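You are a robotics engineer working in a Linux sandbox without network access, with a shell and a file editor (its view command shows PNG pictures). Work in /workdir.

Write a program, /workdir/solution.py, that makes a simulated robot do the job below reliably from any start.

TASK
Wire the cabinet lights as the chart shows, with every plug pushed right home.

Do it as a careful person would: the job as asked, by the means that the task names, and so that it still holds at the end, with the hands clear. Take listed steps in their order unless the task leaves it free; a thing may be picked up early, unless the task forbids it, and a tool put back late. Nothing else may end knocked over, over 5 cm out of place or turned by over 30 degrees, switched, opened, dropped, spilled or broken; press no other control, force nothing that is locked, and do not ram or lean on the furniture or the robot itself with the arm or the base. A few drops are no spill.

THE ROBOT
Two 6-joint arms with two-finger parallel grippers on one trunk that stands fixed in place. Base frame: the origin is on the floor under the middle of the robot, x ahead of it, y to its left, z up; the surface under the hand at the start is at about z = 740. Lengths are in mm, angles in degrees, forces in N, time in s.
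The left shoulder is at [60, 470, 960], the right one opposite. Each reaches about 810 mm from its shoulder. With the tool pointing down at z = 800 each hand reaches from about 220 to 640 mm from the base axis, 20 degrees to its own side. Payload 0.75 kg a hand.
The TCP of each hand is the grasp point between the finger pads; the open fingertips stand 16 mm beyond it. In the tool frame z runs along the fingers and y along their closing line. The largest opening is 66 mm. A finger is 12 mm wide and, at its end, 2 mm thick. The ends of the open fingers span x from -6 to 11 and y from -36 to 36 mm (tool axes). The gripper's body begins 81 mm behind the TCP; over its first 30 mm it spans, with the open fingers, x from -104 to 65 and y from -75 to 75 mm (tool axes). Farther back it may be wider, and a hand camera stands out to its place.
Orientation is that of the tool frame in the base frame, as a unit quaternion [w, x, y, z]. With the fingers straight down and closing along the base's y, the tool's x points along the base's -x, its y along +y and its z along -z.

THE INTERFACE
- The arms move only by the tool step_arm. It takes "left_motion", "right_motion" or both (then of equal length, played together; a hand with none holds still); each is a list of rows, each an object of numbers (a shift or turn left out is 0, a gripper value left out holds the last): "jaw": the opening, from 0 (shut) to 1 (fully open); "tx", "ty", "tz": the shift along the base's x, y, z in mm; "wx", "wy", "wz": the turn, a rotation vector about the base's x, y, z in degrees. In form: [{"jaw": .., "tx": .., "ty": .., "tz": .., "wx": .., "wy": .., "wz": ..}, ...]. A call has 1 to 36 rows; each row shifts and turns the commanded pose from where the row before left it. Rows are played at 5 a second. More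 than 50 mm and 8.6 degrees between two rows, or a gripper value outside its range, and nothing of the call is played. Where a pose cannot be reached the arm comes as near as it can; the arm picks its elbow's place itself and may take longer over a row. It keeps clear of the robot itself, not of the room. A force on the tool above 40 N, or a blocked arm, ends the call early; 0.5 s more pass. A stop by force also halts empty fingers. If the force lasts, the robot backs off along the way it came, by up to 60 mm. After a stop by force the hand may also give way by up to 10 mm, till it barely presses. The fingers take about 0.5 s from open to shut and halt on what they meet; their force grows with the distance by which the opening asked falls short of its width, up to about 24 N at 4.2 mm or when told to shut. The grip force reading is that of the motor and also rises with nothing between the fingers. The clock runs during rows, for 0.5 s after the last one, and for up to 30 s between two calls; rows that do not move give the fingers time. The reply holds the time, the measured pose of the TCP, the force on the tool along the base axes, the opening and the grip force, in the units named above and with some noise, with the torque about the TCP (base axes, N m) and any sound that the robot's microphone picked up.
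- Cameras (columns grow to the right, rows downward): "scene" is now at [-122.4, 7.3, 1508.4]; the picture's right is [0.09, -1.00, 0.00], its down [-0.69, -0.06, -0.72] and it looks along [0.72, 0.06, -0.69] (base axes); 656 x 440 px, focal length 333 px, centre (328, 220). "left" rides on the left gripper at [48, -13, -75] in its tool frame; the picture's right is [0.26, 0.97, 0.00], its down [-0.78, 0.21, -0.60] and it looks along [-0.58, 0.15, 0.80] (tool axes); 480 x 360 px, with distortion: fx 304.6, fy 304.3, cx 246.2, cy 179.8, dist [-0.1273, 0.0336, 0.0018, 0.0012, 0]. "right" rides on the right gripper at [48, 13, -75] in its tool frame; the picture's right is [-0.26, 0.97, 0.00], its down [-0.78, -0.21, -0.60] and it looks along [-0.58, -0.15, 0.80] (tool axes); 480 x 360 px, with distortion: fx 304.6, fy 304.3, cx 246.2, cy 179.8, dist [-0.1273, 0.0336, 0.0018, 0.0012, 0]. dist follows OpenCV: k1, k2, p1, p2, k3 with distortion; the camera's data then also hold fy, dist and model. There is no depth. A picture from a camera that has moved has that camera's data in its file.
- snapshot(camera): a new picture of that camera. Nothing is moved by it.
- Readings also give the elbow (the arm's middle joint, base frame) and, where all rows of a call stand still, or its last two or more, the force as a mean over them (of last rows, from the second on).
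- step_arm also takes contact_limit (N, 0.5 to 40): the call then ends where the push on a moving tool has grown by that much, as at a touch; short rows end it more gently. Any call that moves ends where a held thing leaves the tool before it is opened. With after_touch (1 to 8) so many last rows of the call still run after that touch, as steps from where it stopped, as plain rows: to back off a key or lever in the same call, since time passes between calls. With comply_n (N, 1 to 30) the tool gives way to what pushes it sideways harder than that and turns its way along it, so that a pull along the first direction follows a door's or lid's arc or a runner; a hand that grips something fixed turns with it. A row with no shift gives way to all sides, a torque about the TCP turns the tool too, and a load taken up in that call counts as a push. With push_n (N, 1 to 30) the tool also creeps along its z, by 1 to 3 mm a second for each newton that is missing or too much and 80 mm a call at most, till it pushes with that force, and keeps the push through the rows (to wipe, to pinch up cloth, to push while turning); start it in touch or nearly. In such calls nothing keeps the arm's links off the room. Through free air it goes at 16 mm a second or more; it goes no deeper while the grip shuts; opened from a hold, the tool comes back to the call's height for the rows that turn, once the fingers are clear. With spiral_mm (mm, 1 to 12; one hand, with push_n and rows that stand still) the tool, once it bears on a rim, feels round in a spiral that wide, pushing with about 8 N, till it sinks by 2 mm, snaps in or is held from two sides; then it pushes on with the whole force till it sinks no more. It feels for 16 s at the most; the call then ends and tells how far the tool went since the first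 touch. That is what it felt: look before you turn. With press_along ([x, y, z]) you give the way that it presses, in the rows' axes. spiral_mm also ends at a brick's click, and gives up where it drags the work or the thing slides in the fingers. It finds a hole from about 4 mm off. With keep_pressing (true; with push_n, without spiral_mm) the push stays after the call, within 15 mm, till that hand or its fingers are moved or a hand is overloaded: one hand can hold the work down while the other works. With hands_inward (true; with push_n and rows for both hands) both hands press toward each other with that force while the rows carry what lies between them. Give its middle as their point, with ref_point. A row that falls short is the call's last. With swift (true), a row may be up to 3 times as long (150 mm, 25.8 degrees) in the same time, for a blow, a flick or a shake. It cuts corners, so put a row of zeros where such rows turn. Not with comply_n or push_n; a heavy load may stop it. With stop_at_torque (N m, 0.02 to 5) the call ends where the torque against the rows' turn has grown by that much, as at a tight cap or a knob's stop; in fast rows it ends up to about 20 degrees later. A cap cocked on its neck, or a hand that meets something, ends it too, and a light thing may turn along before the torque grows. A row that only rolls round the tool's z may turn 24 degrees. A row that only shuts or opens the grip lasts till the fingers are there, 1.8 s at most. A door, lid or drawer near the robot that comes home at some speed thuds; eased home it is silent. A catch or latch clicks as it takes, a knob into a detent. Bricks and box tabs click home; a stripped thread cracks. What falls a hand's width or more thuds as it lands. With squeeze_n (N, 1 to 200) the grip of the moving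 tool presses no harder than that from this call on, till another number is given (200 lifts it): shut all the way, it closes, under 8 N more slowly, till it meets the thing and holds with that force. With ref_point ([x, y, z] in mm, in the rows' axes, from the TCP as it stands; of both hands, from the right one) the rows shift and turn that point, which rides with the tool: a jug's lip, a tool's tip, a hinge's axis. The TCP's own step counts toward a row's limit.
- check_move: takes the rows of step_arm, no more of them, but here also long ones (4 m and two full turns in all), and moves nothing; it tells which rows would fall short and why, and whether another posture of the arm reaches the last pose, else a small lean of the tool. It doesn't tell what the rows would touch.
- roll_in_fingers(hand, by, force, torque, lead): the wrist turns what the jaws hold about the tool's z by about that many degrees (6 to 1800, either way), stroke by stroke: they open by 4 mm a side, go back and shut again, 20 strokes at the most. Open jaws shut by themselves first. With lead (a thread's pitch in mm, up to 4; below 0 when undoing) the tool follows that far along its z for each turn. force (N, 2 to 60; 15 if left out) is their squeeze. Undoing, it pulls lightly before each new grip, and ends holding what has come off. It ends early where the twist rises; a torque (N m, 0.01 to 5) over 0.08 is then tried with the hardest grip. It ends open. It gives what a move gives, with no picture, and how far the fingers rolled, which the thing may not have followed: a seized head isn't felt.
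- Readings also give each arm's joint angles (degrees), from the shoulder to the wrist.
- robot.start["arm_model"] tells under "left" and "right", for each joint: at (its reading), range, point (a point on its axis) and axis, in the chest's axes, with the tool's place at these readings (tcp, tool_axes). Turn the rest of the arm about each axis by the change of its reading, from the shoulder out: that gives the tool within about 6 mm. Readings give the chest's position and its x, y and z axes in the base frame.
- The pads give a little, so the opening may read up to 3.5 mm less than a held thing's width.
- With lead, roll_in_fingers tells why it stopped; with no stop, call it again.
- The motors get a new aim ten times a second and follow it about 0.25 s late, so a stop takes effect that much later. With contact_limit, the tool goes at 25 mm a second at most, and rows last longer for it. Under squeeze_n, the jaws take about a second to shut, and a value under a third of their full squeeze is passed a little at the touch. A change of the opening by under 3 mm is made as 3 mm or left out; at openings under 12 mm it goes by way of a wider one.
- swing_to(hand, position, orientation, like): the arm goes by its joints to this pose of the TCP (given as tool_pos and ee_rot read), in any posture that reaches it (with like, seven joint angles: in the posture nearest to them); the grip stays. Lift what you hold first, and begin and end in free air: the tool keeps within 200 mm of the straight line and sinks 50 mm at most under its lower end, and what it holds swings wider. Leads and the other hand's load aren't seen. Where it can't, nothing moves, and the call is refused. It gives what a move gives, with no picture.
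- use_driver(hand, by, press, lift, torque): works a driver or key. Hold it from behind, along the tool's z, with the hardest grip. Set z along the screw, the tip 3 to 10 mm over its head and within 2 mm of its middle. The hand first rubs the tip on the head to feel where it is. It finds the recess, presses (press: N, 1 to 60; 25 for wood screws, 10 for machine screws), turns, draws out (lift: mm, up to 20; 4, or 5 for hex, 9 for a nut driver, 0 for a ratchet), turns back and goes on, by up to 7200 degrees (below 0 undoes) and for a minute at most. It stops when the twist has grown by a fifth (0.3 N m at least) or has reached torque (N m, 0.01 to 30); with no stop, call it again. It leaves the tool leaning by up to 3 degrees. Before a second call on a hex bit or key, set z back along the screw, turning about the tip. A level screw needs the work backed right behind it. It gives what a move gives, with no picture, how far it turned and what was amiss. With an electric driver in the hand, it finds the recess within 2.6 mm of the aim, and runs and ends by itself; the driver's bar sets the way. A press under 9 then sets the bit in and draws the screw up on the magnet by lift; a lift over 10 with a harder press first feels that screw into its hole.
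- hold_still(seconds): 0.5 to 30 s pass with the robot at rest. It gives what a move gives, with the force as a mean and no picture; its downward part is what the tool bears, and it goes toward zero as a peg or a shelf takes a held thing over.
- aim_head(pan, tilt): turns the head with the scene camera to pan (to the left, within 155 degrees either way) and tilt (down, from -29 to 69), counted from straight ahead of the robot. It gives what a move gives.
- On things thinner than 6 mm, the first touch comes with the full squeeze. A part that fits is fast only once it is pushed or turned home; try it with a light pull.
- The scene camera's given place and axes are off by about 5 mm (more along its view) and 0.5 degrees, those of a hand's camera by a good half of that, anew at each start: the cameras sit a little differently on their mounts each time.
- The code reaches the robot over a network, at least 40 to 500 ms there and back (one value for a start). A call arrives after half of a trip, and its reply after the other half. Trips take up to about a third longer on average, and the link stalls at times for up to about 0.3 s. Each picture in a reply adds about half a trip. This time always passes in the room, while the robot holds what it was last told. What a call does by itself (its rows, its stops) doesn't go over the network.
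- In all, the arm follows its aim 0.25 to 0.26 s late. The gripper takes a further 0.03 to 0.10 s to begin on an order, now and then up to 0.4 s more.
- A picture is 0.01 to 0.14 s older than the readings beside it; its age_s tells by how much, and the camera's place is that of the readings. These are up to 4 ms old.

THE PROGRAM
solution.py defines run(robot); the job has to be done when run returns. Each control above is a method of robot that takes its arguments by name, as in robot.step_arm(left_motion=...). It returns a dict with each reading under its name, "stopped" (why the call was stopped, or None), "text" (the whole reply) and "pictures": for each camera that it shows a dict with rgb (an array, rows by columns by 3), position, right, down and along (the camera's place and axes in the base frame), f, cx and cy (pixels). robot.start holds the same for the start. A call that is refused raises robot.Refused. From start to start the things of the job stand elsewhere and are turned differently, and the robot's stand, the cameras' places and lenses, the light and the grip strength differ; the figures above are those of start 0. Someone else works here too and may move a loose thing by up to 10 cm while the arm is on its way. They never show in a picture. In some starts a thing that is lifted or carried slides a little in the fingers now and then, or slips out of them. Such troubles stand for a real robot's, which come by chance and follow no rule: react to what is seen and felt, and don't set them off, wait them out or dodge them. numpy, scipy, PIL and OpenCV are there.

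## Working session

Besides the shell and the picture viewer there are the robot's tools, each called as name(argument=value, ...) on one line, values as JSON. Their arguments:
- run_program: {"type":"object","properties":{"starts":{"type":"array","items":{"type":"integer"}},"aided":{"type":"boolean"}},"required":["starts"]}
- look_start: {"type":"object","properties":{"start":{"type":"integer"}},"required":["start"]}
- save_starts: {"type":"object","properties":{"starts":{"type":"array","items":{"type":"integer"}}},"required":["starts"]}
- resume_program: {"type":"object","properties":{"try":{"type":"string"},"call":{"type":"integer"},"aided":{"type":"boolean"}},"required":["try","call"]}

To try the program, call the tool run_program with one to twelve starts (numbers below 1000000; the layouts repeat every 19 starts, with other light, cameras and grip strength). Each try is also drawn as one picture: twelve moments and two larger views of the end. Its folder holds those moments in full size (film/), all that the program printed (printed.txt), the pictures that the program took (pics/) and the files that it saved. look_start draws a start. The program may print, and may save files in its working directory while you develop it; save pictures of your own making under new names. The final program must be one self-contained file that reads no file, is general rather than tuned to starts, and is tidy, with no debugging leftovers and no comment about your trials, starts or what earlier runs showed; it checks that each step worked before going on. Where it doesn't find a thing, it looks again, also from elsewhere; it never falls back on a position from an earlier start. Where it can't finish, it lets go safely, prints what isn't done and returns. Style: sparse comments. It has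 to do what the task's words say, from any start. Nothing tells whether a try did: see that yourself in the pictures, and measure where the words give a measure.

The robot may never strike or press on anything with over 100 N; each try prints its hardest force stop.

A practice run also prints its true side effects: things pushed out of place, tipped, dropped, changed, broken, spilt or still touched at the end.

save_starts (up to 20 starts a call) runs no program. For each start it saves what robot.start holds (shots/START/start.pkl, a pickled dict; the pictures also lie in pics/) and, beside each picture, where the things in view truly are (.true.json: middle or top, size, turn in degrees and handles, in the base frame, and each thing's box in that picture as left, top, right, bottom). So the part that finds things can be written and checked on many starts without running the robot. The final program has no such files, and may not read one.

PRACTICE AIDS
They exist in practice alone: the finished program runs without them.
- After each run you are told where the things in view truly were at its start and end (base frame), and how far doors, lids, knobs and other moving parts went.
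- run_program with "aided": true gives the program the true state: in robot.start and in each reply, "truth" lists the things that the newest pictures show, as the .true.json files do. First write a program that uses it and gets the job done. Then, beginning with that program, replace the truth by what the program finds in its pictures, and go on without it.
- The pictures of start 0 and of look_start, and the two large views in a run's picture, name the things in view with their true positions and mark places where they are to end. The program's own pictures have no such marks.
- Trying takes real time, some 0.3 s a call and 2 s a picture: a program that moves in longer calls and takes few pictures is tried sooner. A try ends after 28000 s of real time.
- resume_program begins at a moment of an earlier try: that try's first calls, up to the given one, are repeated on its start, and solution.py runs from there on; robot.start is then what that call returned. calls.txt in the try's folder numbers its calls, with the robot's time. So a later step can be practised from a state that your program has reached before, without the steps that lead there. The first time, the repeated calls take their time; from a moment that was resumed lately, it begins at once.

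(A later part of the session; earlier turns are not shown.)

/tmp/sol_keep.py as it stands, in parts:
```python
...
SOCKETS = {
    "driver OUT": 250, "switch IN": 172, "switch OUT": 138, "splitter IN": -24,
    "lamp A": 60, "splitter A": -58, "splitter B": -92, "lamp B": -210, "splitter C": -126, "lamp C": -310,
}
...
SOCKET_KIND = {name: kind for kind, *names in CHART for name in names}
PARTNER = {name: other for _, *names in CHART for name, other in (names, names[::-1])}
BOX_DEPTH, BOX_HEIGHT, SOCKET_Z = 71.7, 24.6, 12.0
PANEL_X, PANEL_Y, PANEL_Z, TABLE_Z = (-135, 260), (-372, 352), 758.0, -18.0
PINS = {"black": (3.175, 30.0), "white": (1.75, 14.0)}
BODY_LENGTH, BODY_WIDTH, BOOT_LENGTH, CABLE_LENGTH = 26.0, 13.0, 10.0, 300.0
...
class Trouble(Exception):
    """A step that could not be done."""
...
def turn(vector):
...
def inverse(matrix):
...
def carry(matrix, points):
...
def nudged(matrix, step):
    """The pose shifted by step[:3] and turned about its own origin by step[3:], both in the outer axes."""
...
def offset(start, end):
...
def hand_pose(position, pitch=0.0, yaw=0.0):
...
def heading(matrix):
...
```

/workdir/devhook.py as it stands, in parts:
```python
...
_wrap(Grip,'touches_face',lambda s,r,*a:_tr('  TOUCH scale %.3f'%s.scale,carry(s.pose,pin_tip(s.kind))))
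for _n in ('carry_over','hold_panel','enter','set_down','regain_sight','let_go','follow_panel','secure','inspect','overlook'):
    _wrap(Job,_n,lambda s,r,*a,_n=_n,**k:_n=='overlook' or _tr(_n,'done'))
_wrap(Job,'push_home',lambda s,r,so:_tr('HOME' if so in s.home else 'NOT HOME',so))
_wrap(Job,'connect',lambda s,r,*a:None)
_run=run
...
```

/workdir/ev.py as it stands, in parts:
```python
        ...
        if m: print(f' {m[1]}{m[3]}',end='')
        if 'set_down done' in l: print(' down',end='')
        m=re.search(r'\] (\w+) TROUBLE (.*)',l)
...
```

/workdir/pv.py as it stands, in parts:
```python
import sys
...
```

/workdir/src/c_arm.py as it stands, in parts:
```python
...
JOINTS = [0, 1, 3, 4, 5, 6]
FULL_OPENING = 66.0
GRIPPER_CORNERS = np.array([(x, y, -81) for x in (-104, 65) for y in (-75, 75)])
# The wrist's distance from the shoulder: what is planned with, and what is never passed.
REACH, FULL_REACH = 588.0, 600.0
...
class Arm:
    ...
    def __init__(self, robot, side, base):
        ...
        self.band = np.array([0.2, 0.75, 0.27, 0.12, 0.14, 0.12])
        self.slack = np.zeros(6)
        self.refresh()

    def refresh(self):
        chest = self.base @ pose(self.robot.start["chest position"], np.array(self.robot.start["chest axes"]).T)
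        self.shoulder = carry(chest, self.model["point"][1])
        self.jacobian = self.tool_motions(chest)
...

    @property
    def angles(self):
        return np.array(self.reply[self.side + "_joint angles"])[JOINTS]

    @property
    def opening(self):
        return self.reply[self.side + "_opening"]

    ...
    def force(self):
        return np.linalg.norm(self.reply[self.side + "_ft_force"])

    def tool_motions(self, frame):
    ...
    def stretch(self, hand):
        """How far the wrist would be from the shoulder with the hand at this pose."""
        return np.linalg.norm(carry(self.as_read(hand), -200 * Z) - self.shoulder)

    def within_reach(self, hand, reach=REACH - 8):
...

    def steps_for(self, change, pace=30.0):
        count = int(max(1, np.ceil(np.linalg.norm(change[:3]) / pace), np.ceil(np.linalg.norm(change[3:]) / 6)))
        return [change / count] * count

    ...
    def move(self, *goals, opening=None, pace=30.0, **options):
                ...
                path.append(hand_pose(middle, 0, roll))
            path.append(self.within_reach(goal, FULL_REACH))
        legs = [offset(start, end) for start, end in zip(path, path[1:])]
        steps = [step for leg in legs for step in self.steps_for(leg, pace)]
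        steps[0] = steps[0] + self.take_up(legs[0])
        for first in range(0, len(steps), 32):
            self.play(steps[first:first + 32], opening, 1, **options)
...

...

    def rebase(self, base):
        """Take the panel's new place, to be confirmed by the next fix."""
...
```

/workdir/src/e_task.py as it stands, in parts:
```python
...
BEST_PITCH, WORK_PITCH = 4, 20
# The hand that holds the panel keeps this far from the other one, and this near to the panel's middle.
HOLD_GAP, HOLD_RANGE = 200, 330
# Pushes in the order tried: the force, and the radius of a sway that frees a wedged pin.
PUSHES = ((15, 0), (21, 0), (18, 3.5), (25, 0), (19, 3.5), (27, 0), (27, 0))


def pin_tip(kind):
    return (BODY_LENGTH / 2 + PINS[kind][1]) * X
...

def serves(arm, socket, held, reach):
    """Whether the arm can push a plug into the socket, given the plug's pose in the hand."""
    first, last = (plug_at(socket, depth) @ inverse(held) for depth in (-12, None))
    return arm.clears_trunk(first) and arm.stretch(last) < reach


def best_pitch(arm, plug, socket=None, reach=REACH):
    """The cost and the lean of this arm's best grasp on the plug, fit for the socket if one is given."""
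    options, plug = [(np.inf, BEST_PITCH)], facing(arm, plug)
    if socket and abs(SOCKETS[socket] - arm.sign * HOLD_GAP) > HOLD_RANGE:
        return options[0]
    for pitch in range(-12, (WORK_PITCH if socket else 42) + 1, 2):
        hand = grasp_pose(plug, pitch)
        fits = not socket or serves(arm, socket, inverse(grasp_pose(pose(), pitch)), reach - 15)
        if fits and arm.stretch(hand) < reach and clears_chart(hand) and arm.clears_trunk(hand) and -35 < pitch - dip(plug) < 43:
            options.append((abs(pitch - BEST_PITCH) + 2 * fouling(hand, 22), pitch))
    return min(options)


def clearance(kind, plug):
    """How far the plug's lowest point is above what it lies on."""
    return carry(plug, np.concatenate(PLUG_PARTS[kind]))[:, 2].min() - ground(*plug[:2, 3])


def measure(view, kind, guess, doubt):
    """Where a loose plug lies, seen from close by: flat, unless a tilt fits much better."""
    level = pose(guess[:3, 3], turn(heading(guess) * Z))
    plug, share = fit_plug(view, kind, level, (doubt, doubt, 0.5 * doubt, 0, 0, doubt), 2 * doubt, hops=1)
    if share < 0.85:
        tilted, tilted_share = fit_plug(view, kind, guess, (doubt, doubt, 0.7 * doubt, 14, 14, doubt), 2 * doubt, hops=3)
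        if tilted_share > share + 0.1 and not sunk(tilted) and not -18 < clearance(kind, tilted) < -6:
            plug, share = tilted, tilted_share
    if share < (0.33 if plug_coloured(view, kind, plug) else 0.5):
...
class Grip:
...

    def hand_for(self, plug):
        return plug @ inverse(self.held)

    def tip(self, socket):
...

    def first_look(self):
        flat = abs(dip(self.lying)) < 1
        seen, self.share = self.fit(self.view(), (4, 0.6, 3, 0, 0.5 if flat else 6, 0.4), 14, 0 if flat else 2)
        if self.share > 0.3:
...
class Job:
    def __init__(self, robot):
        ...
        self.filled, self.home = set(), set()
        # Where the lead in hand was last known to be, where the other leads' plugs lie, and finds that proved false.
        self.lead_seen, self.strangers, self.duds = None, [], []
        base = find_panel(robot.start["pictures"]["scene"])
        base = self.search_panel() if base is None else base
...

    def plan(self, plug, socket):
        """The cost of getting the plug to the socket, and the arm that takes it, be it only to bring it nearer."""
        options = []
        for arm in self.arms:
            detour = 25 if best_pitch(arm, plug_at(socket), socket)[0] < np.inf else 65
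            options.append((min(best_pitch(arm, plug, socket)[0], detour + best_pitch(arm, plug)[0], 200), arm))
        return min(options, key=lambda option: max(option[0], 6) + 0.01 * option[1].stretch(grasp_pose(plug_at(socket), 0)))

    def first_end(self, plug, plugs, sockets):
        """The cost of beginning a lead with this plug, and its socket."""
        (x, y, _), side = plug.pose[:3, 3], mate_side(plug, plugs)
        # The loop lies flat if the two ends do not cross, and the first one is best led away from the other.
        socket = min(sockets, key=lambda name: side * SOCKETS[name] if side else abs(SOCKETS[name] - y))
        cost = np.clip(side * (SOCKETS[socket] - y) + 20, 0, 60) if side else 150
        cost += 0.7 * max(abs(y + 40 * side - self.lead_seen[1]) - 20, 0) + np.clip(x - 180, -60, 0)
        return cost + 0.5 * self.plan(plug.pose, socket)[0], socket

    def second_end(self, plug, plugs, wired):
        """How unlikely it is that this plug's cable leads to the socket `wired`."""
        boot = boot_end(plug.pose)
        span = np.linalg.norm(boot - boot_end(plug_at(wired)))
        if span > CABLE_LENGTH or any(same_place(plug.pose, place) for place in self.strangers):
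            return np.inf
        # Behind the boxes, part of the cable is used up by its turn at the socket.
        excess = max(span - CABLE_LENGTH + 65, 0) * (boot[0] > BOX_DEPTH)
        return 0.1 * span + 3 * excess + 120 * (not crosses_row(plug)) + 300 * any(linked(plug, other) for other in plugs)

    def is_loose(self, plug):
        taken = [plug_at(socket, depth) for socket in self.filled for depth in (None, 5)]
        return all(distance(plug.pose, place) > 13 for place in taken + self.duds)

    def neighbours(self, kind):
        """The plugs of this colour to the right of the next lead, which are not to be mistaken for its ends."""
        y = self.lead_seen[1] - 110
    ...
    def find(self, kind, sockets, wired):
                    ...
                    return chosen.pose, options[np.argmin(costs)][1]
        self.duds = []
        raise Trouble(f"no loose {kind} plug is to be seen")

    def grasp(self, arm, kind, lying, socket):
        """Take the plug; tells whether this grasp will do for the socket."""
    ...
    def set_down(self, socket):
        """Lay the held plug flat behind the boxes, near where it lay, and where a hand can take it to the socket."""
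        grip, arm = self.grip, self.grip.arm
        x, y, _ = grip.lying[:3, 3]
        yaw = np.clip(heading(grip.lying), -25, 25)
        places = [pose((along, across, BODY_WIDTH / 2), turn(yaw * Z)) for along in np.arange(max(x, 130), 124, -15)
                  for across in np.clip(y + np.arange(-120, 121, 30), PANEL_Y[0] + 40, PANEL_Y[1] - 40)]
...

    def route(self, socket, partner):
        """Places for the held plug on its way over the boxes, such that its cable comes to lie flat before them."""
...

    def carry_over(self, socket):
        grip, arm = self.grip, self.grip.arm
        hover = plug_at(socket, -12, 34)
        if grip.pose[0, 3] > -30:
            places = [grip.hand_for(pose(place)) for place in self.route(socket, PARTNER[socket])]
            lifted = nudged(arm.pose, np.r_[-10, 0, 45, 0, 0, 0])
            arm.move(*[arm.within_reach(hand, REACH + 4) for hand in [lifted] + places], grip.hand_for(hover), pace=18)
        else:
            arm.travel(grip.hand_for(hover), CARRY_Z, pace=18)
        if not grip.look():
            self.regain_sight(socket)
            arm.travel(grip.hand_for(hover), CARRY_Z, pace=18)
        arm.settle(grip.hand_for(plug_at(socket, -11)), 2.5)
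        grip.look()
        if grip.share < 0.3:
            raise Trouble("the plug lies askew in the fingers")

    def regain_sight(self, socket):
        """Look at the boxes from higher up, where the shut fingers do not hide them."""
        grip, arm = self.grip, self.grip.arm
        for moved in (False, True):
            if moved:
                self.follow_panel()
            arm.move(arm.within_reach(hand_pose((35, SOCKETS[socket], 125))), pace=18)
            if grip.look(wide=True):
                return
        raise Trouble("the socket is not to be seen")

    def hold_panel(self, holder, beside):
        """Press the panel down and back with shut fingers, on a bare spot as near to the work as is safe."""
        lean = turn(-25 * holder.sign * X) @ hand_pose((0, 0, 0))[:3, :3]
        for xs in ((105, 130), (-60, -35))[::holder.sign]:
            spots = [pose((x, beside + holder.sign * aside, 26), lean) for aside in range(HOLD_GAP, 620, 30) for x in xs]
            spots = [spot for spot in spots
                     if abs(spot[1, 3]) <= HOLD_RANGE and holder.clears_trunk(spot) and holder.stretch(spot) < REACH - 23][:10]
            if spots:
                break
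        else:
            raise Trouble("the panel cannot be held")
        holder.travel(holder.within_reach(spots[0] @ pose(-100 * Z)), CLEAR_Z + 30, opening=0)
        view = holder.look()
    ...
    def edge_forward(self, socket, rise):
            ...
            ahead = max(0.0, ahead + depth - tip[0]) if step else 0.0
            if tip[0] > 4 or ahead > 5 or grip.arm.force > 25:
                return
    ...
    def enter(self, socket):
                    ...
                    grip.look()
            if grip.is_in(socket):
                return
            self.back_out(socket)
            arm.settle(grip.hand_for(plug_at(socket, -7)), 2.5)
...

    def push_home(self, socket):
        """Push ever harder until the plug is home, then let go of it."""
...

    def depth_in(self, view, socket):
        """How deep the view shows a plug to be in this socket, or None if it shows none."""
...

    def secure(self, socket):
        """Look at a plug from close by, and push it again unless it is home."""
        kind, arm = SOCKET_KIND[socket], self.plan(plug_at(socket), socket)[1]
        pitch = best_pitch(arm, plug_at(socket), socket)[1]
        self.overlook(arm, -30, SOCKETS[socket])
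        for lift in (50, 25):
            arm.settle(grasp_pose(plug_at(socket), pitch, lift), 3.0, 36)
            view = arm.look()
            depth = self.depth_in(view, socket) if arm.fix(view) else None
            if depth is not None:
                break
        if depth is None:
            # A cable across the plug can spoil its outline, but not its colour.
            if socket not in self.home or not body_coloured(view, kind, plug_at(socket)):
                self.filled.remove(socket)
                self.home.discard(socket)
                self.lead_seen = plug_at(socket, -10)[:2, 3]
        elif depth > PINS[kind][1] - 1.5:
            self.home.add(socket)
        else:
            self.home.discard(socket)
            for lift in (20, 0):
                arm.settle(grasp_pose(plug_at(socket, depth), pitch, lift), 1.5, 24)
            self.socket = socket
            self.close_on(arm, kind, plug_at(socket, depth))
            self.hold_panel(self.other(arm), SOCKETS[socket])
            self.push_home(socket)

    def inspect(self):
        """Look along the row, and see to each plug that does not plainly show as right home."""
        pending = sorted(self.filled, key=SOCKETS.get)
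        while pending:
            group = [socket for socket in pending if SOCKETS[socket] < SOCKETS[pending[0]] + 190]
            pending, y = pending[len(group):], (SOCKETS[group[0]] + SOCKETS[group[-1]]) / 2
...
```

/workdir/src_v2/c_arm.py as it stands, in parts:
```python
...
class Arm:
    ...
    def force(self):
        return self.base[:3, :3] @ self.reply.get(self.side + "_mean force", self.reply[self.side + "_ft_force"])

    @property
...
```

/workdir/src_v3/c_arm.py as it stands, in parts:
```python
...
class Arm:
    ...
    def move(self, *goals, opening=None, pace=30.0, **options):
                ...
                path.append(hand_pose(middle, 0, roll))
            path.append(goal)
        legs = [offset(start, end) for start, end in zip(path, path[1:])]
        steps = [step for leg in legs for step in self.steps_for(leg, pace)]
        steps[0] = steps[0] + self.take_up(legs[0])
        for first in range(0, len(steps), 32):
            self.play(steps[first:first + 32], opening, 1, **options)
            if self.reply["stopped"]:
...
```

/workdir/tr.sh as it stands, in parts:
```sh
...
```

```bash
cd /workdir && ./tr.sh 014_start63 1134 1142 7 230 | cut -c1-230; python - <<'E'
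from dev import readlog
import numpy as np,re
L=readlog('014_start63')
for n in range(1135,1143):
    name,k,o=L[n]
    if name=='snapshot': continue
    h='left' if 'left_motion' in k else 'right'
    rows=k[h+'_motion'];s=np.array([[r.get(q,0) for q in ('tx','ty','tz','wx','wy','wz')] for r in rows]).sum(0)
    print(n,h,len(rows),s.round(0),o[h+'_tool_pos'],o[h+'_joint angles'])
for r in (57,58,59,60,63,66,71,74):
    L=readlog(f'014_start{r}')
    print(r,[(n,k.get('push_n'),re.findall('heard: .*',o['text'])[0][7:]) for n,(name,k,o) in enumerate(L) if n and 'heard' in o['text']])
E
```

```text
[1134 2056] plugs 0.0 [-21.4 -30.3   6.5] h111 d0 0.53 26 [];
[1134 2056] FIND ('black', ['splitter IN'], 'switch OUT') [-21.4 -30.3   6.5] h111 d0 splitter IN
[1136 2066] grasp TROUBLE the plug is not where it was
[1136 2066] connect TROUBLE the plug is not where it was
[1138 2070] let_go done
[1139 2075]    !! right right hand out of reach, approached as far as the arm can: row 19 (row 19: joint 5 at its end (1 is at the shoulder); short by 3.0 mm and 3.0 degrees)
[1139 2075] overlook TROUBLE the right hand was stopped on its way
[1139 2075] find TROUBLE the right hand was stopped on its way
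[1139 2075] connect TROUBLE the right hand was stopped on its way
[1139 2075] let_go done
[1141 2076] plugs 0.0
[1141 2076] plugs 24.6
[1141 2076] plugs -18.0
1135 right 22 [  -5.   45. -129.   23.  -19.  108.] [359.4, -45.4, 825.8] [52.1, 37.9, 0.0, 79.3, 8.5, 57.0, -67.2]
1137 right 3 [0. 0. 0. 0. 0. 0.] [358.3, -45.3, 824.9] [52.1, 38.0, 0.0, 79.4, 8.8, 57.0, -67.6]
1138 right 3 [11. -6. 59.  1. -1. -0.] [362.6, -54.7, 857.8] [51.0, 35.0, 0.0, 77.9, 8.5, 62.8, -67.6]
1139 right 21 [  -8.    5.   76.  -34.   19. -105.] [360.2, -47.2, 947.1] [51.0, 60.1, 0.0, 15.2, 11.5, 122.7, 36.3]
1140 right 4 [ -5.   2.  -6.   2.  -3. -17.] [355.6, -44.9, 923.6] [50.6, 47.9, 0.0, 42.8, 12.4, 102.8, 48.8]
1142 right 3 [-54.   5.   8.   1.  -2.   1.] [304.1, -40.8, 934.4] [55.5, 37.3, 0.0, 59.6, 12.2, 93.4, 51.3]
57 [(50, 21, 'snap'), (133, 15, 'snap'), (176, 21, 'snap'), (216, 21, 'snap'), (304, 21, 'snap')]
58 [(68, 15, 'snap'), (113, 21, 'snap'), (163, 25, 'snap'), (228, 25, 'snap'), (280, 21, 'snap')]
59 [(69, 21, 'snap'), (134, 21, 'snap'), (179, 21, 'snap'), (219, 21, 'snap'), (298, 15, 'snap'), (439, 18, 'snap'), (483, 21, 'snap'), (529, 21, 'snap'), (583, 21, 'snap'), (629, 15, 'snap')]
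60 [(46, 21, 'snap'), (94, 21, 'snap'), (136, 15, 'snap'), (176, 21, 'snap'), (222, 15, 'snap'), (294, 21, 'snap'), (341, 15, 'snap'), (390, 15, 'snap'), (450, 21, 'snap'), (503, 19, 'snap')]
63 [(92, 19, 'snap'), (147, 15, 'snap'), (317, 21, 'snap'), (612, 21, 'snap'), (687, 1, 'snap'), (799, 18, 'snap'), (844, 15, 'snap'), (977, 21, 'snap'), (1029, 21, 'snap')]
66 [(64, 15, 'snap'), (112, 15, 'snap'), (234, 21, 'snap'), (318, 21, 'snap')]
71 [(49, 21, 'snap'), (94, 21, 'snap'), (137, 21, 'snap'), (181, 21, 'snap'), (268, 15, 'snap'), (317, 21, 'snap'), (383, 27, 'snap'), (430, 15, 'snap'), (526, 15, 'snap'), (610, 21, 'snap')]
74 [(46, 21, 'snap'), (106, 21, 'snap'), (151, 21, 'snap'), (194, 10, 'snap'), (263, 15, 'snap'), (337, 15, 'snap'), (410, 21, 'snap')]
```

```bash
cd /workdir && python pv.py 014_start63:26,28 014_start57:61,65,67,87 && ./tr.sh 014_start63 18 29 9 200 && ./tr.sh 014_start57 58 94 3 260
```

```text
[18 36]       fix left  False [0. 0. 0. 0. 0. 0.]
[18 36]       fit [ 0.   0.2 -0.8  0.   0.  -0. ] 0.84
[18 36]       fit [-0.6  0.   0.2  3.5  0.4  0.1] 0.85
[18 36]   measure [211.9 239.3   6.2] h-0 d-0 | err [ 0.9 -1.7  0.2] true d0
[20 39]       settle [-1.3  0.3 -1.3 -0.1  0.2  0.2]
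[21 41]    press left 3 [589.9, 223.4, 774.0] [-1.12, 0.93, 7.21]
[23 43]       fit [-0.1 -0.3  0.7 -0.   0.2 -0.1] 0.82
[23 43] grasp left True 12.0 p4 share 0.82 [-0.9 -0.3  9.2] [211.9 237.5   6.9] h-0 d0 | err [ 0.9 -1.5 -0.1] true d0
[25 48]       fit [-0.2 -0.   0.2  0.  -0.1  0.1] 0.86
[25 48]       fix left  True [ 1.  -1.7 -0.3 -0.  -0.  -0.1]
[25 48]     look True 0.86 held [-0.7 -0.3  9. ] tip [-12.8 172.4  46. ] h1 d0 | err [ 0.2  1.1 -0.8] true d0
[27 52]       settle [-0.4 -0.3 -0.3 -0.2  0.1 -0. ]
[28 52]       fit [-0.  -0.  -0.1  0.  -0.   0. ] 0.24
[28 52]       fit [-5.7 -0.4  6.3  0.   2.6 -0.3] 0.23
[28 52]       fix left  True [-0.1 -0.4  0.2  0.   0.1  0.1]
[28 52]     look True 0.24 held [-0.7 -0.3  9. ] tip [-11.5 171.4  11.8] h0 d0 | err [ 0.5  0.3 -0.1] true d0
[28 52] carry_over TROUBLE the plug lies askew in the fingers
[28 52] connect TROUBLE the plug lies askew in the fingers
[59 94] plugs 0.0 [209.3 176.9   6.5] h-0 d-0 0.89 26 []; [140.3 306.6   6.5] h42 d-0 0.78 77 [0];
[59 94] plugs 24.6
[59 94] plugs -18.0
[61 101] plugs 0.0 [208.3 175.2   6.5] h-0 d0 0.86 32 []; [139.8 303.9   6.5] h42 d0 0.80 65 [];
[61 101] plugs 24.6
[61 101] plugs -18.0
[63 108] plugs 0.0 [139.6 304.4   6.5] h43 d0 0.89 63 [];
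[63 108] plugs 24.6
[63 108] plugs -18.0
[65 116] plugs 0.0 [140.2 304.5   6.5] h42 d-0 0.83 34 [];
[65 116] FIND ('black', ['driver OUT'], 'switch IN') [154.5 178.9   4.4] h-23 d13 driver OUT
[67 121] grasp TROUBLE the plug is not where it was
[67 121] connect TROUBLE the plug is not where it was
[69 124] let_go done
[71 126] plugs 0.0 [210.2 174.6   6.5] h0 d0 0.83 65 [];
[71 126] plugs 24.6
[71 126] plugs -18.0
[73 134] plugs 0.0 [209.3 176.3   6.5] h0 d-0 0.84 26 []; [138.1 304.3   8. ] h43 d16 0.84 79 [0];
[73 134] plugs 24.6
[73 134] plugs -18.0
[75 142] plugs 0.0 [207.1  96.2   6.5] h-0 d0 0.94 11 []; [208.1 174.8   6.5] h-0 d0 0.84 79 []; [139.4 303.2   6.5] h42 d0 0.84 63 [];
[75 142] plugs 24.6
[75 142] plugs -18.0
[77 150] plugs 0.0 [139.7 304.4   6.5] h43 d0 0.94 63 [];
[77 150] plugs 24.6
[77 150] plugs -18.0
[79 159] plugs 0.0 [140.3 304.6   6.5] h42 d-0 0.83 38 [];
[79 159] plugs 24.6
[79 159] plugs -18.0
[81 165] plugs 0.0 [210.7  96.9   4.8] h0 d-2 0.97 13 []; [140.1 306.    6.5] h42 d-0 0.81 57 [];
[81 165] plugs 24.6
[81 165] plugs -18.0
[83 171] plugs 0.0 [139.7 304.7   6.5] h42 d-0 0.83 22 [];
[83 171] plugs 24.6
[83 171] plugs -18.0
[85 176] plugs 0.0 [139.5 304.7   6.5] h41 d0 0.87 51 [];
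[85 176] plugs 24.6
[85 176] plugs -18.0
[87 186] plugs 0.0 [209.2 173.2   6.5] h0 d0 0.90 79 [1]; [214.2  95.4   0.7] h-1 d-6 0.84 79 [0]; [ 17.6 208.4   7.9] h-180 d-1 0.55 42 [];
[87 186] FIND ('black', ['driver OUT'], 'switch IN') [ 17.6 208.4   7.9] h-180 d-1 driver OUT
[90 198] grasp TROUBLE the plug is not where it was
[90 198] connect TROUBLE the plug is not where it was
[92 201] let_go done
[94 209] plugs 0.0 [139.6 303.8   6.5] h42 d0 0.85 64 [1]; [-10.4 185.3   7.2] h8 d12 0.74 13 [];
[94 209] FIND ('black', ['driver OUT'], 'switch IN') [139.6 303.8   6.5] h42 d0 driver OUT
```

View /workdir/v/a.png

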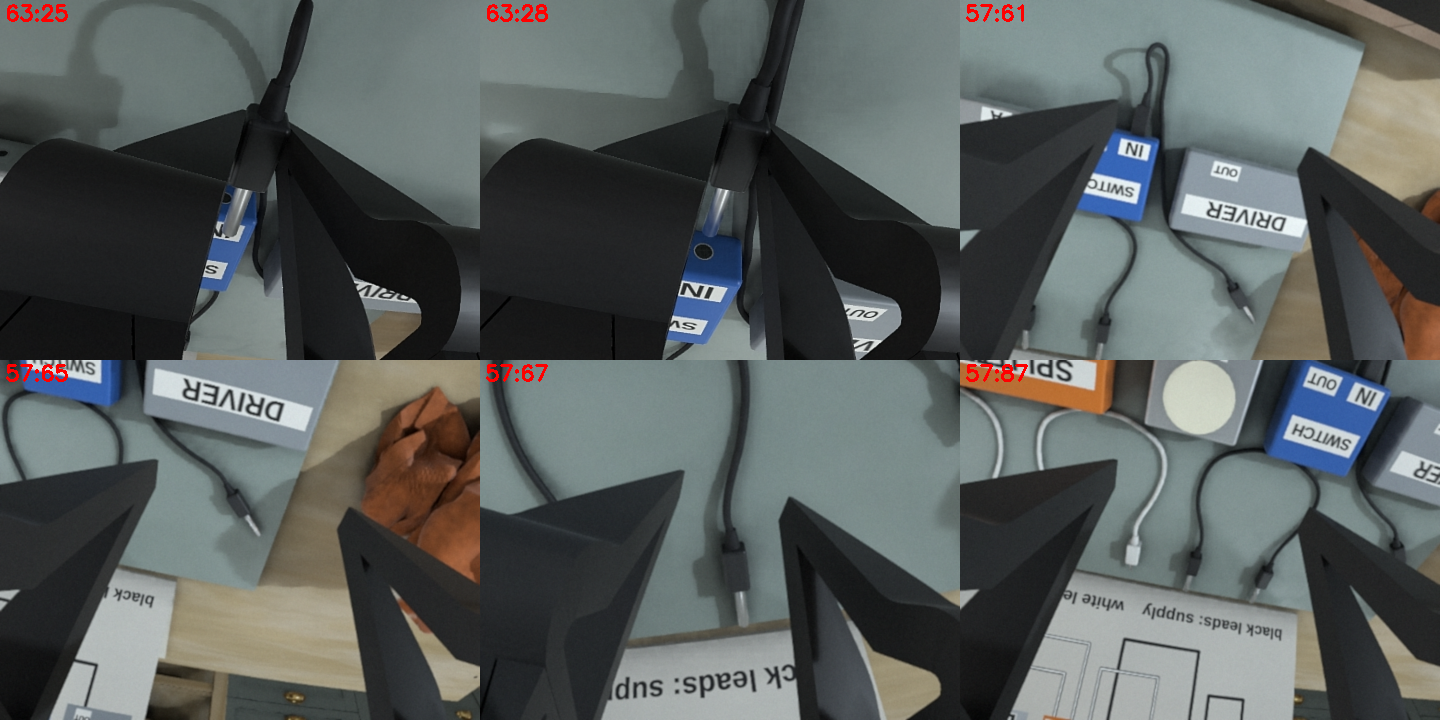

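```bash
cd /workdir && cp -r src src_v4 && python - <<'E'
import re
def sub(path,old,new,count=1):
    s=open(path).read();assert s.count(old)>=1,(path,old[:60]);assert count!=1 or s.count(old)==1,(old[:60],s.count(old));open(path,'w').write(s.replace(old,new))
A='src/c_arm.py'
sub(A,'''FULL_OPENING = 66.0
''','''FULL_OPENING = 66.0
JOINT_STIFFNESS = np.array([170, 900, 800, 75, 160, 40])  # N m per radian
''')
sub(A,'''        self.slack = np.zeros(6)
        self.refresh()
''','''        self.slack = np.zeros(6)
        # The force that friction alone reads as while the hand goes forward.
        self.drag = np.zeros(3)
        self.snapped = False
        self.refresh()
''')
sub(A,'''        return np.linalg.norm(self.reply[self.side + "_ft_force"])
''','''        return self.base[:3, :3] @ self.reply.get(self.side + "_mean force", self.reply[self.side + "_ft_force"])
''')
sub(A,'''        """How far the wrist would be from the shoulder with the hand at this pose."""
        return np.linalg.norm(carry(self.as_read(hand), -200 * Z) - self.shoulder)
''','''        """How far the wrist would be from the shoulder with the hand at this pose; below the shoulder counts extra."""
        way = carry(self.as_read(hand), -200 * Z) - self.shoulder
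        return np.linalg.norm(way) + 0.2 * max(10 - way[2], 0)
''')
sub(A,'''        self.refresh()
        moved = self.angles - before
''','''        self.refresh()
        self.snapped = self.snapped or "snap" in self.reply["text"]
        moved = self.angles - before
''')
sub(A,'''            path.append(self.within_reach(goal, FULL_REACH))
        legs = [offset(start, end) for start, end in zip(path, path[1:])]
        steps = [step for leg in legs for step in self.steps_for(leg, pace)]
        steps[0] = steps[0] + self.take_up(legs[0])
''','''            path.append(goal)
        places = [self.pose] + [self.within_reach(nudged(start, change), FULL_REACH) for start, end in zip(path, path[1:])
                                for change in np.cumsum(self.steps_for(offset(start, end), pace), axis=0)]
        steps = [step for start, end in zip(places, places[1:]) for step in self.steps_for(offset(start, end), 36, 7)]
        steps[0] = steps[0] + self.take_up(steps[0])
''')
sub(A,'''    def steps_for(self, change, pace=30.0):
        count = int(max(1, np.ceil(np.linalg.norm(change[:3]) / pace), np.ceil(np.linalg.norm(change[3:]) / 6)))
''','''    def steps_for(self, change, pace, swing=6.0):
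        count = int(max(1, np.ceil(np.linalg.norm(change[:3]) / pace), np.ceil(np.linalg.norm(change[3:]) / swing)))
''')
sub(A,'''    def rebase(self, base):''','''    def glide(self, way):
        """Go forward through free air, and note the friction."""
        self.play([np.r_[way * X, 0, 0, 0] + self.take_up(np.r_[way * X, 0, 0, 0])])
        self.drag = self.force

    def add_force(self, force):
        """Lead the aim of the soft joints so that the hand puts out this much more force."""
        torques = np.degrees(self.jacobian[:3].T @ force) / 1000
        self.play(self.steps_for(self.jacobian @ np.degrees(torques / JOINT_STIFFNESS), 15))

    def shove(self, sign, limit, done):
        """Push (sign 1) or pull (-1) along x, ever harder and with no sideways force, until done; then ease off."""
        strained = 0
        for _ in range(40):
            if done() or strained > 5:
                break
            load = sign * self.drag - self.force
            goal = min(max(sign * load[0], 0) + 3.5, limit)
            strained += goal == limit
            sway = 3 * (goal == limit) * np.array([0, np.cos(2 * strained), np.sin(2 * strained)])
            self.add_force(sign * goal * X + sway - load)
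        for _ in range(4):
            if np.linalg.norm(self.force) > 3:
                self.add_force(self.force)
        self.slack = np.zeros(6)

    def rebase(self, base):''')

T='src/e_task.py'
s=open(T).read()
a=s.index('# The hand that holds the panel keeps');b=s.index('def pin_tip')
s=s[:a]+'''# The hand that holds the panel keeps this far from the other one, and this near to the panel's middle.
HOLD_GAP, HOLD_RANGE = 200, 330
# The hardest push in N, with the panel held and without.
FIRM_PUSH, LIGHT_PUSH = 27, 13


'''+s[b:]
a=s.index('def serves');b=s.index('def clearance')
s=s[:a]+'''def serves(arm, socket, held, reach):
    """Whether the arm can push a plug into the socket, given the plug's pose in the hand."""
    first, last = (plug_at(socket, depth) @ inverse(held) for depth in (-12, None))
    return arm.clears_trunk(first) and arm.stretch(last) < reach


def leaves_room(arm, socket):
    """Whether the other hand has room to hold the panel while this one works at the socket."""
    return abs(SOCKETS[socket] - arm.sign * HOLD_GAP) <= HOLD_RANGE


def socket_pitch(arm, socket):
    """The cost and the lean of the fingers with which this arm best works at the socket."""
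    options = [(np.inf, BEST_PITCH)]
    for pitch in range(-6, WORK_PITCH - 3, 2):
        if all(serves(arm, socket, inverse(grasp_pose(pose(), pitch + slip)), REACH - 8) for slip in (-3, 4)):
            stretch = arm.stretch(grasp_pose(plug_at(socket), pitch))
            options.append((abs(pitch - BEST_PITCH) + 0.15 * max(stretch - 520, 0) + 60 * (not leaves_room(arm, socket)), pitch))
    return min(options)


def pick_pitch(arm, plug, wanted, reach=REACH):
    """The cost and the lean against the plug of this arm's best grasp on it, as near to the wanted one as may be."""
    options, plug = [(np.inf, dip(plug) + 20)], facing(arm, plug)
    for pitch in range(-12, 76, 2):
        hand = grasp_pose(plug, pitch)
        if -30 < pitch - dip(plug) < 43 and arm.stretch(hand) < reach and clears_chart(hand) and arm.clears_trunk(hand):
            options.append((0.5 * abs(pitch - wanted) + 2 * fouling(hand, 22), pitch))
    return min(options)


'''+s[b:]
s=s.replace('''    def hand_for(self, plug):
        return plug @ inverse(self.held)
''','''    @property
    def pitch(self):
        return np.degrees(np.arcsin(self.held[2, 0]))

    def hand_for(self, plug):
        return plug @ inverse(self.held)
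''')
s=s.replace('''    def first_look(self):
        flat = abs(dip(self.lying)) < 1
''','''    def first_look(self, flat):
''')
a=s.index('    def plan(self');b=s.index('    def is_loose')
s=s[:a]+'''    def plan(self, plug, socket):
        """The cost of getting the plug to the socket, and the arm that takes it, be it only to bring it nearer."""
        options = []
        for arm in self.arms:
            cost, pitch = socket_pitch(arm, socket)
            options.append((min(cost, 100) + min(pick_pitch(arm, plug, pitch)[0], 200), arm))
        return min(options, key=lambda option: option[0] + 0.01 * option[1].stretch(grasp_pose(plug, 0)))

    def first_end(self, plug, plugs, sockets):
        """The cost of beginning a lead with this plug, and its socket."""
        (x, y, _), seen = plug.pose[:3, 3], mate_side(plug, plugs)
        side = seen or np.copysign(1, self.lead_seen[1] - y)
        # The loop lies flat if the two ends do not cross, and the first one is best led away from the other.
        socket = min(sockets, key=lambda name: side * SOCKETS[name])
        cost = np.clip(side * (SOCKETS[socket] - y) + 20, 0, 60) + 40 * (not seen)
        cost += 1.5 * max(abs(y + 40 * side - self.lead_seen[1]) - 20, 0) + np.clip(x - 180, -60, 0)
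        return cost + 0.7 * self.plan(plug.pose, socket)[0], socket

    def is_stranger(self, plug):
        return any(same_place(plug.pose, place) for place in self.strangers)

    def second_end(self, plug, plugs, wired):
        """How unlikely it is that this plug's cable leads to the socket `wired`."""
        boot = boot_end(plug.pose)
        span = np.linalg.norm(boot - boot_end(plug_at(wired)))
        if span > CABLE_LENGTH or self.is_stranger(plug):
            return np.inf
        # Behind the boxes, part of the cable is used up by its turn at the socket.
        excess = max(span - CABLE_LENGTH + 65, 0) * (boot[0] > BOX_DEPTH)
        ties = [30 if self.is_stranger(other) else 300 for other in plugs if linked(plug, other)]
        return 0.1 * span + 3 * excess + 120 * (not crosses_row(plug)) + max(ties, default=0)

'''+s[b:]
s=s.replace('''        self.duds = []
        raise Trouble(f"no loose''','''        self.duds, self.strangers = [], []
        raise Trouble(f"no loose''')
a=s.index('    def grasp(self');b=s.index('    def route(self')
s=s[:a]+'''    def grasp(self, arm, kind, lying, wanted):
        approach = grasp_pose(facing(arm, lying), pick_pitch(arm, lying, wanted, REACH + 10)[1], 55)
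        arm.travel(arm.within_reach(approach), CLEAR_Z, opening=36)
        self.duds.append(lying)
        for lift, doubt in ((20, 9), (4, 4)):
            view = arm.look()
            arm.fix(view)
            lying = measure(view, kind, lying, doubt)
            cost, pitch = pick_pitch(arm, lying, wanted, REACH + 10)
            if cost == np.inf:
                raise Trouble("the plug is out of reach")
            hand = grasp_pose(facing(arm, lying), pitch)
            arm.settle(hand @ pose(-lift * Z), 2.0, 28 if fouling(hand, 28) < 2 else 20)
        self.duds.pop()
        if fingertip_height(hand) < ground(*carry(hand, HEEL)[:2]) + 2:
            arm.press(-Z, 3, 6)
            if arm.pose[2, 3] > hand[2, 3] + 4:
                arm.press(-Z, 7, 6)
        else:
            arm.settle(hand, 2.0)
        self.close_on(arm, kind, lying)

    def close_on(self, arm, kind, lying):
        arm.jaws(0, 4)
        self.grip = Grip(arm, kind, lying)
        self.grip.first_look(abs(dip(lying)) < 1)

    def release(self, arm):
        self.grip = None
        arm.jaws(25, 3)
        arm.move(arm.pose @ pose(-45 * Z))

    def set_down(self, socket):
        """Lay the held plug behind the boxes, near where it lay, and where a hand can take it to the socket."""
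        grip, arm = self.grip, self.grip.arm
        x, y, _ = grip.lying[:3, 3]
        tilt = max(grip.pitch - 40, 0)

        def hand_over(place):
            return grip.hand_for(nudged(place, np.r_[0, 0, 5 + 0.6 * tilt, 0, 0, 0]) @ pose(rotation=turn(tilt * Y)))

        def cost(place):
            repeats = sum(distance(place, earlier) < 25 for earlier in self.laid)
            return (distance(place, grip.lying) + abs(place[1, 3] - y) + 100 * repeats
                    + 6 * max(self.plan(place, socket)[0], 10) + 20 * max(arm.stretch(hand_over(place)) - REACH, 0))

        lie = turn(np.clip(heading(grip.lying), -25, 25) * Z)
        place = min((pose((along, across, BODY_WIDTH / 2), lie) for along in np.arange(max(x, 130), 124, -20)
                     for across in np.clip(y + np.arange(-120, 121, 30), PANEL_Y[0] + 40, PANEL_Y[1] - 40)), key=cost)
        self.lead_seen = place[:2, 3]
        self.laid.append(place)
        goal = hand_over(place)
        arm.travel(goal, goal[2, 3] + 15 if grip.pose[0, 3] > BOX_DEPTH + 40 else CARRY_Z, pace=15)
        arm.press(-Z, 3, 6)
        self.release(arm)

'''+s[b:]
a=s.index('    def carry_over(self');b=s.index('    def regain_sight')
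s=s[:a]+'''    def carry_over(self, socket):
        """Bring the held plug over the boxes to the front of its socket."""
        grip, arm = self.grip, self.grip.arm
        wanted = socket_pitch(arm, socket)[1]
        hover = grip.hand_for(plug_at(socket, -12, 34))
        if not self.grip_suits(socket):
            hover = grasp_pose(plug_at(socket, -16, 34), wanted)
        if grip.pose[0, 3] > -30:
            places = [grip.hand_for(pose(place)) for place in self.route(socket, PARTNER[socket])]
            lifted = nudged(arm.pose, np.r_[-10, 0, 45, 0, 0, 0])
            arm.move(*[arm.within_reach(hand, REACH + 4) for hand in [lifted] + places], hover, pace=18)
        else:
            arm.travel(hover, CARRY_Z, pace=18)
        if not grip.look():
            self.regain_sight(socket)
            arm.travel(hover, CARRY_Z, pace=18)
        for _ in range(2):
            if not self.grip_suits(socket):
                self.level_plug(socket, wanted)
        share = grip.share
        if not (grip.is_deep and serves(arm, socket, grip.held, FULL_REACH - 5)):
            raise Trouble("the plug is held at a bad angle")
        arm.settle(grip.hand_for(plug_at(socket, -12)), 2.5)
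        grip.look()
        if max(share, grip.share) < 0.3:
            raise Trouble("the plug lies askew in the fingers")

    def grip_suits(self, socket):
        return self.grip.pitch < WORK_PITCH - 3 and serves(self.grip.arm, socket, self.grip.held, REACH)

    def level_plug(self, socket, pitch):
        """Press the plug onto the panel, so that it pivots between the fingers until they lean against it by pitch."""
        grip, arm = self.grip, self.grip.arm
        flat = plug_at(socket, -16, BODY_WIDTH / 2 - SOCKET_Z)
        drop = max(0, -np.sin(np.radians(pitch - grip.pitch)) * (pin_tip(grip.kind)[0] + 8))
        arm.move(nudged(grasp_pose(flat, pitch), np.r_[0, 0, drop, 0, 0, 0]), pace=15)
        arm.press(-Z, 12, 10)
        arm.press(-Z, 1, 4)
        arm.move(nudged(arm.pose, np.r_[0, 0, 8, 0, 0, 0]))
        grip.held = pose(grip.held[:3, 3], hand_pose((0, 0, 0), -pitch)[:3, :3])
        grip.first_look(False)
        grip.look()

'''+s[b:]
s=s.replace('grip.arm.force > 25','np.linalg.norm(grip.arm.force) > 25')
s=s.replace('''        grip, arm = self.grip, self.grip.arm
        for attempt, rise in enumerate((0, 1, -1, 2, 0)):''','''        grip, arm = self.grip, self.grip.arm
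        arm.glide(5)
        arm.snapped = False
        for attempt, rise in enumerate((0, 1, -1, 2, 0)):''')
s=s.replace('''            if grip.is_in(socket):
                return
            self.back_out(socket)''','''            if grip.is_in(socket):
                return self.filled.add(socket)
            self.back_out(socket)''')
a=s.index('    def push_home(self');b=s.index('    def depth_in')
s=s[:a]+'''    def push_home(self, socket, limit):
        """Push until the plug snaps home; tells whether it is."""
        grip, arm, length = self.grip, self.grip.arm, PINS[self.grip.kind][1]
        arm.shove(1, limit, lambda: arm.snapped or grip.tip(socket)[0] > length + 9)
        grip.look()
        if grip.tip(socket)[0] > length - (4.0 if arm.snapped else 0.5):
            self.home.add(socket)
        return socket in self.home

    def start_over(self, socket):
        """Draw the plug out and swing it aside, which frees a cable caught under it, and put it in again."""
        grip, arm = self.grip, self.grip.arm
        arm.shove(-1, FIRM_PUSH, lambda: grip.tip(socket)[0] < -3)
        grip.look()
        if grip.tip(socket)[0] < 0:
            self.filled.remove(socket)
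            aside = pose(np.copysign(35, SOCKETS[PARTNER[socket]] - SOCKETS[socket]) * Y)
            raised = plug_at(socket, -25, 17)
            arm.move(*map(grip.hand_for, (plug_at(socket, -12), raised, aside @ raised, plug_at(socket, -12, 17))), pace=10)
            grip.look()
            arm.settle(grip.hand_for(plug_at(socket, -12)), 2.5)
            self.enter(socket)

    def connect(self, kind, sockets, wired):
        """Put a plug into one of these sockets; wired is the socket that holds the lead's other end, if any."""
        lying, self.socket = self.find(kind, sockets, wired)
        self.lead_seen, socket = lying[:2, 3], self.socket
        arm = self.plan(lying, socket)[1]
        if distance(arm.pose, lying) > distance(self.other(arm).pose, lying):
            self.overlook(arm, 20, lying[1, 3])
        cost, pitch = socket_pitch(arm, socket)
        self.grasp(arm, kind, lying, pitch)
        if cost == np.inf or not self.grip.is_deep or self.grip.pitch > 45:
            return self.set_down(socket)
        self.carry_over(socket)
        if leaves_room(arm, socket):
            self.hold_panel(self.other(arm), SOCKETS[socket])
        self.enter(socket)
        self.duds, self.laid = [], []
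        self.lead_seen = np.array([2 * BOX_DEPTH, (SOCKETS[socket] + lying[1, 3]) / 2])
        self.push_home(socket, FIRM_PUSH if leaves_room(arm, socket) else LIGHT_PUSH)
        self.release(arm)

'''+s[b:]
a=s.index('    def secure(self');b=s.index('    def inspect')
s=s[:a]+'''    def secure(self, socket):
        """Look at a plug from close by, and push it again unless it is home."""
        kind, arm = SOCKET_KIND[socket], min(self.arms, key=lambda arm: socket_pitch(arm, socket))
        length, pitch = PINS[kind][1], socket_pitch(arm, socket)[1]
        self.overlook(arm, -30, SOCKETS[socket])
        for lift in (50, 25):
            arm.settle(grasp_pose(plug_at(socket), pitch, lift), 3.0, 36)
            view = arm.look()
            depth = self.depth_in(view, socket) if arm.fix(view) else None
            if depth is not None:
                break
        # A cable across the plug can spoil its outline, but not its colour.
        if depth is None and body_coloured(view, kind, plug_at(socket, length - 2)):
            depth = length if socket in self.home else length - 3
        self.home.discard(socket)
        if depth is None:
            self.filled.remove(socket)
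            self.lead_seen = plug_at(socket, -10)[:2, 3]
        elif depth > length - 1.2:
            self.home.add(socket)
        else:
            for lift in (20, 0):
                arm.settle(grasp_pose(plug_at(socket, depth - 4), pitch, lift), 1.5, 24)
            arm.glide(4)
            self.socket, arm.snapped = socket, False
            self.close_on(arm, kind, plug_at(socket, depth))
            self.hold_panel(self.other(arm), SOCKETS[socket])
            if not self.push_home(socket, FIRM_PUSH):
                self.start_over(socket)
                self.push_home(socket, FIRM_PUSH)
            self.release(arm)

'''+s[b:]
s=s.replace('''        # Where the lead in hand was last known to be, where the other leads' plugs lie, and finds that proved false.
        self.lead_seen, self.strangers, self.duds = None, [], []
''','''        # Where the lead in hand was last known to be, and where its plug has been set down.
        self.lead_seen, self.laid = None, []
        # Where the other leads' plugs lie, and finds that proved false.
        self.strangers, self.duds = [], []
''')
open(T,'w').write(s)
D='devhook.py'
sub(D,"_wrap(Job,'push_home',lambda s,r,so:","_wrap(Job,'push_home',lambda s,r,so,*a:")
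sub(D,"'inspect','overlook'):","'inspect','overlook','start_over'):")
sub(D,"_wrap(Job,'connect'","""_wrap(Arm,'add_force',lambda s,r,f:_tr('     shove',s.drag-s.force,s.pose[:3,3],'p%.1f'%np.degrees(np.arcsin(s.pose[0,2]))))
_wrap(Arm,'glide',lambda s,r,f:_tr('   drag',s.drag))
_wrap(Job,'level_plug',lambda s,r,so,p:_tr('LEVEL',p,'p%.0f'%s.grip.pitch,'share %.2f'%s.grip.share,s.grip.held[:3,3],_p(s.grip.pose),_true(s.grip.kind,s.grip.pose)))
_wrap(Job,'connect'""")
E
python - <<'E'
s=open('/workdir/ev.py').read()
s=s.replace("        if 'set_down done' in l","        m=re.search(r'LEVEL \\S+ (p\\S+)',l)\n        if m: print(' L'+m[1],end='')\n        if 'start_over done' in l: print(' OVER',end='')\n        if 'set_down done' in l")
open('/workdir/ev.py','w').write(s)
E
./build.sh devhook.py; cat smoke.py
```

```text
# loose replay of an old log: only there to shake out Python errors and to tabulate the planner
import sys,time,numpy as np
from dev import readlog
import core
from core import *
class Loose:
    class Refused(Exception): pass
    def __init__(s,run): s.L=readlog(run);s.start=s.L[0][2];s.i=0;s.last=s.start
    def step_arm(s,**k):
        rows=k.get('left_motion') or k['right_motion'];assert 1<=len(rows)<=36
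        for r in rows: assert np.linalg.norm([r.get(a,0) for a in('tx','ty','tz')])<=50 and np.linalg.norm([r.get(a,0) for a in('wx','wy','wz')])<=8.6,r
        if s.L[s.i+1][0]=='step_arm': s.i+=1;s.last=s.L[s.i][2]
        return s.last
    def snapshot(s,camera):
        while True:
            s.i+=1
            if s.i>=len(s.L)-2: raise SystemExit('log used up')
            if s.L[s.i][0]=='snapshot' and camera in s.L[s.i][2]['pictures']: return s.L[s.i][2]
    def aim_head(s,**k): return s.last
if sys.argv[1]=='plan':
    R=Loose('009_start17');job=Job(R)
    for org in ((290,-30),(290,70),(340,120),(380,-17),(390,20),(390,70),(385,141),(390,170)):
        for a in job.arms: a.rebase(pose((-org[0],-org[1],-758)))
        out=[];t=time.time()
        for y,so in ((320,'switch IN'),(95,'switch OUT'),(175,'splitter IN'),(-50,'lamp A'),(30,'splitter A'),(-195,'splitter B'),(-115,'lamp B'),(-340,'splitter C'),(-260,'lamp C')):
            c,a=job.plan(pose((212,y,6.5)),so);c2,a2=job.plan(pose((165,y,6.5)),so);out.append(f'{y}:{a.side[0]}{c:.0f}/{a2.side[0]}{c2:.0f}')
        print(org,*out,'%.3fs'%((time.time()-t)/18))
else:
    for n in ('find','grasp','carry_over','hold_panel','enter','push_home','secure','set_down','let_go'):
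        def w(f,n=n):
            def g(s,*a):
                t=time.time();r=f(s,*a);print(n,s.robot.i,'%.1fs'%(time.time()-t),end='; ',flush=True);return r
            return g
        setattr(Job,n,w(getattr(Job,n)))
    Job.neighbours=lambda s,k:[]
    run(Loose(sys.argv[1]))
```

```bash
cd /workdir && grep -h "\] depth" runs/01[24]_*/trace.txt | awk '{v=$NF; if(v=="None") n++; else {k=(v>20)?30:14; d=v-k; printf "%.1f ", d}} END{print "\nNone:",n}' | tr ' ' '\n' | sort -n | uniq -c | awk '{printf "%s:%s ",$2,$1}'; python smoke.py plan
```

```text
-9.7:1 -9.0:2 -6.3:1 -5.2:1 -5.1:1 -4.9:1 -4.1:1 -3.4:1 -3.2:2 -2.7:2 -2.2:1 -2.1:1 -2.0:2 -1.7:1 -1.5:2 -1.2:1 -1.1:1 -1.0:2 -0.7:1 -0.5:2 -0.4:2 -0.3:1 -0.2:7 -0.1:4 :1 -0.0:6 0.0:10 None::1 0.1:16 0.2:12 0.3:19 0.4:8 0.5:2 0.6:1 87:1 (290, -30) 320:l0/l0 95:l1/l0 175:l6/l6 -50:r3/r3 30:r11/r4 -195:r0/r0 -115:r0/r0 -340:r0/r0 -260:r0/r0 0.012s
(290, 70) 320:l0/l0 95:l0/l0 175:l0/l0 -50:l7/l1 30:l0/l0 -195:r0/r0 -115:r3/r0 -340:r0/r0 -260:r0/r0 0.013s
(340, 120) 320:l0/l0 95:l0/l0 175:l0/l0 -50:l7/l0 30:l0/l0 -195:r12/r6 -115:r200/r13 -340:r1/r1 -260:r0/r0 0.012s
(380, -17) 320:l0/l0 95:l12/l5 175:l16/l16 -50:r27/r19 30:r200/l116 -195:r0/r0 -115:r5/r0 -340:r0/r0 -260:r0/r0 0.012s
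(390, 20) 320:l0/l0 95:l9/l2 175:l7/l6 -50:l200/r114 30:l32/l23 -195:r3/r0 -115:r11/r4 -340:r0/r0 -260:r0/r0 0.011s
(390, 70) 320:l0/l0 95:l4/l0 175:l0/l0 -50:l200/l16 30:l14/l8 -195:r10/r4 -115:r200/r11 -340:r0/r0 -260:r2/r0 0.012s
(385, 141) 320:l0/l0 95:l0/l0 175:l0/l0 -50:l11/l4 30:l3/l0 -195:r117/r109 -115:r200/l114 -340:r8/r7 -260:r7/r1 0.012s
(390, 170) 320:l0/l0 95:l0/l0 175:l0/l0 -50:l8/l2 30:l1/l0 -195:l200/r115 -115:l91/l82 -340:r20/r20 -260:r12/r5 0.012s
```

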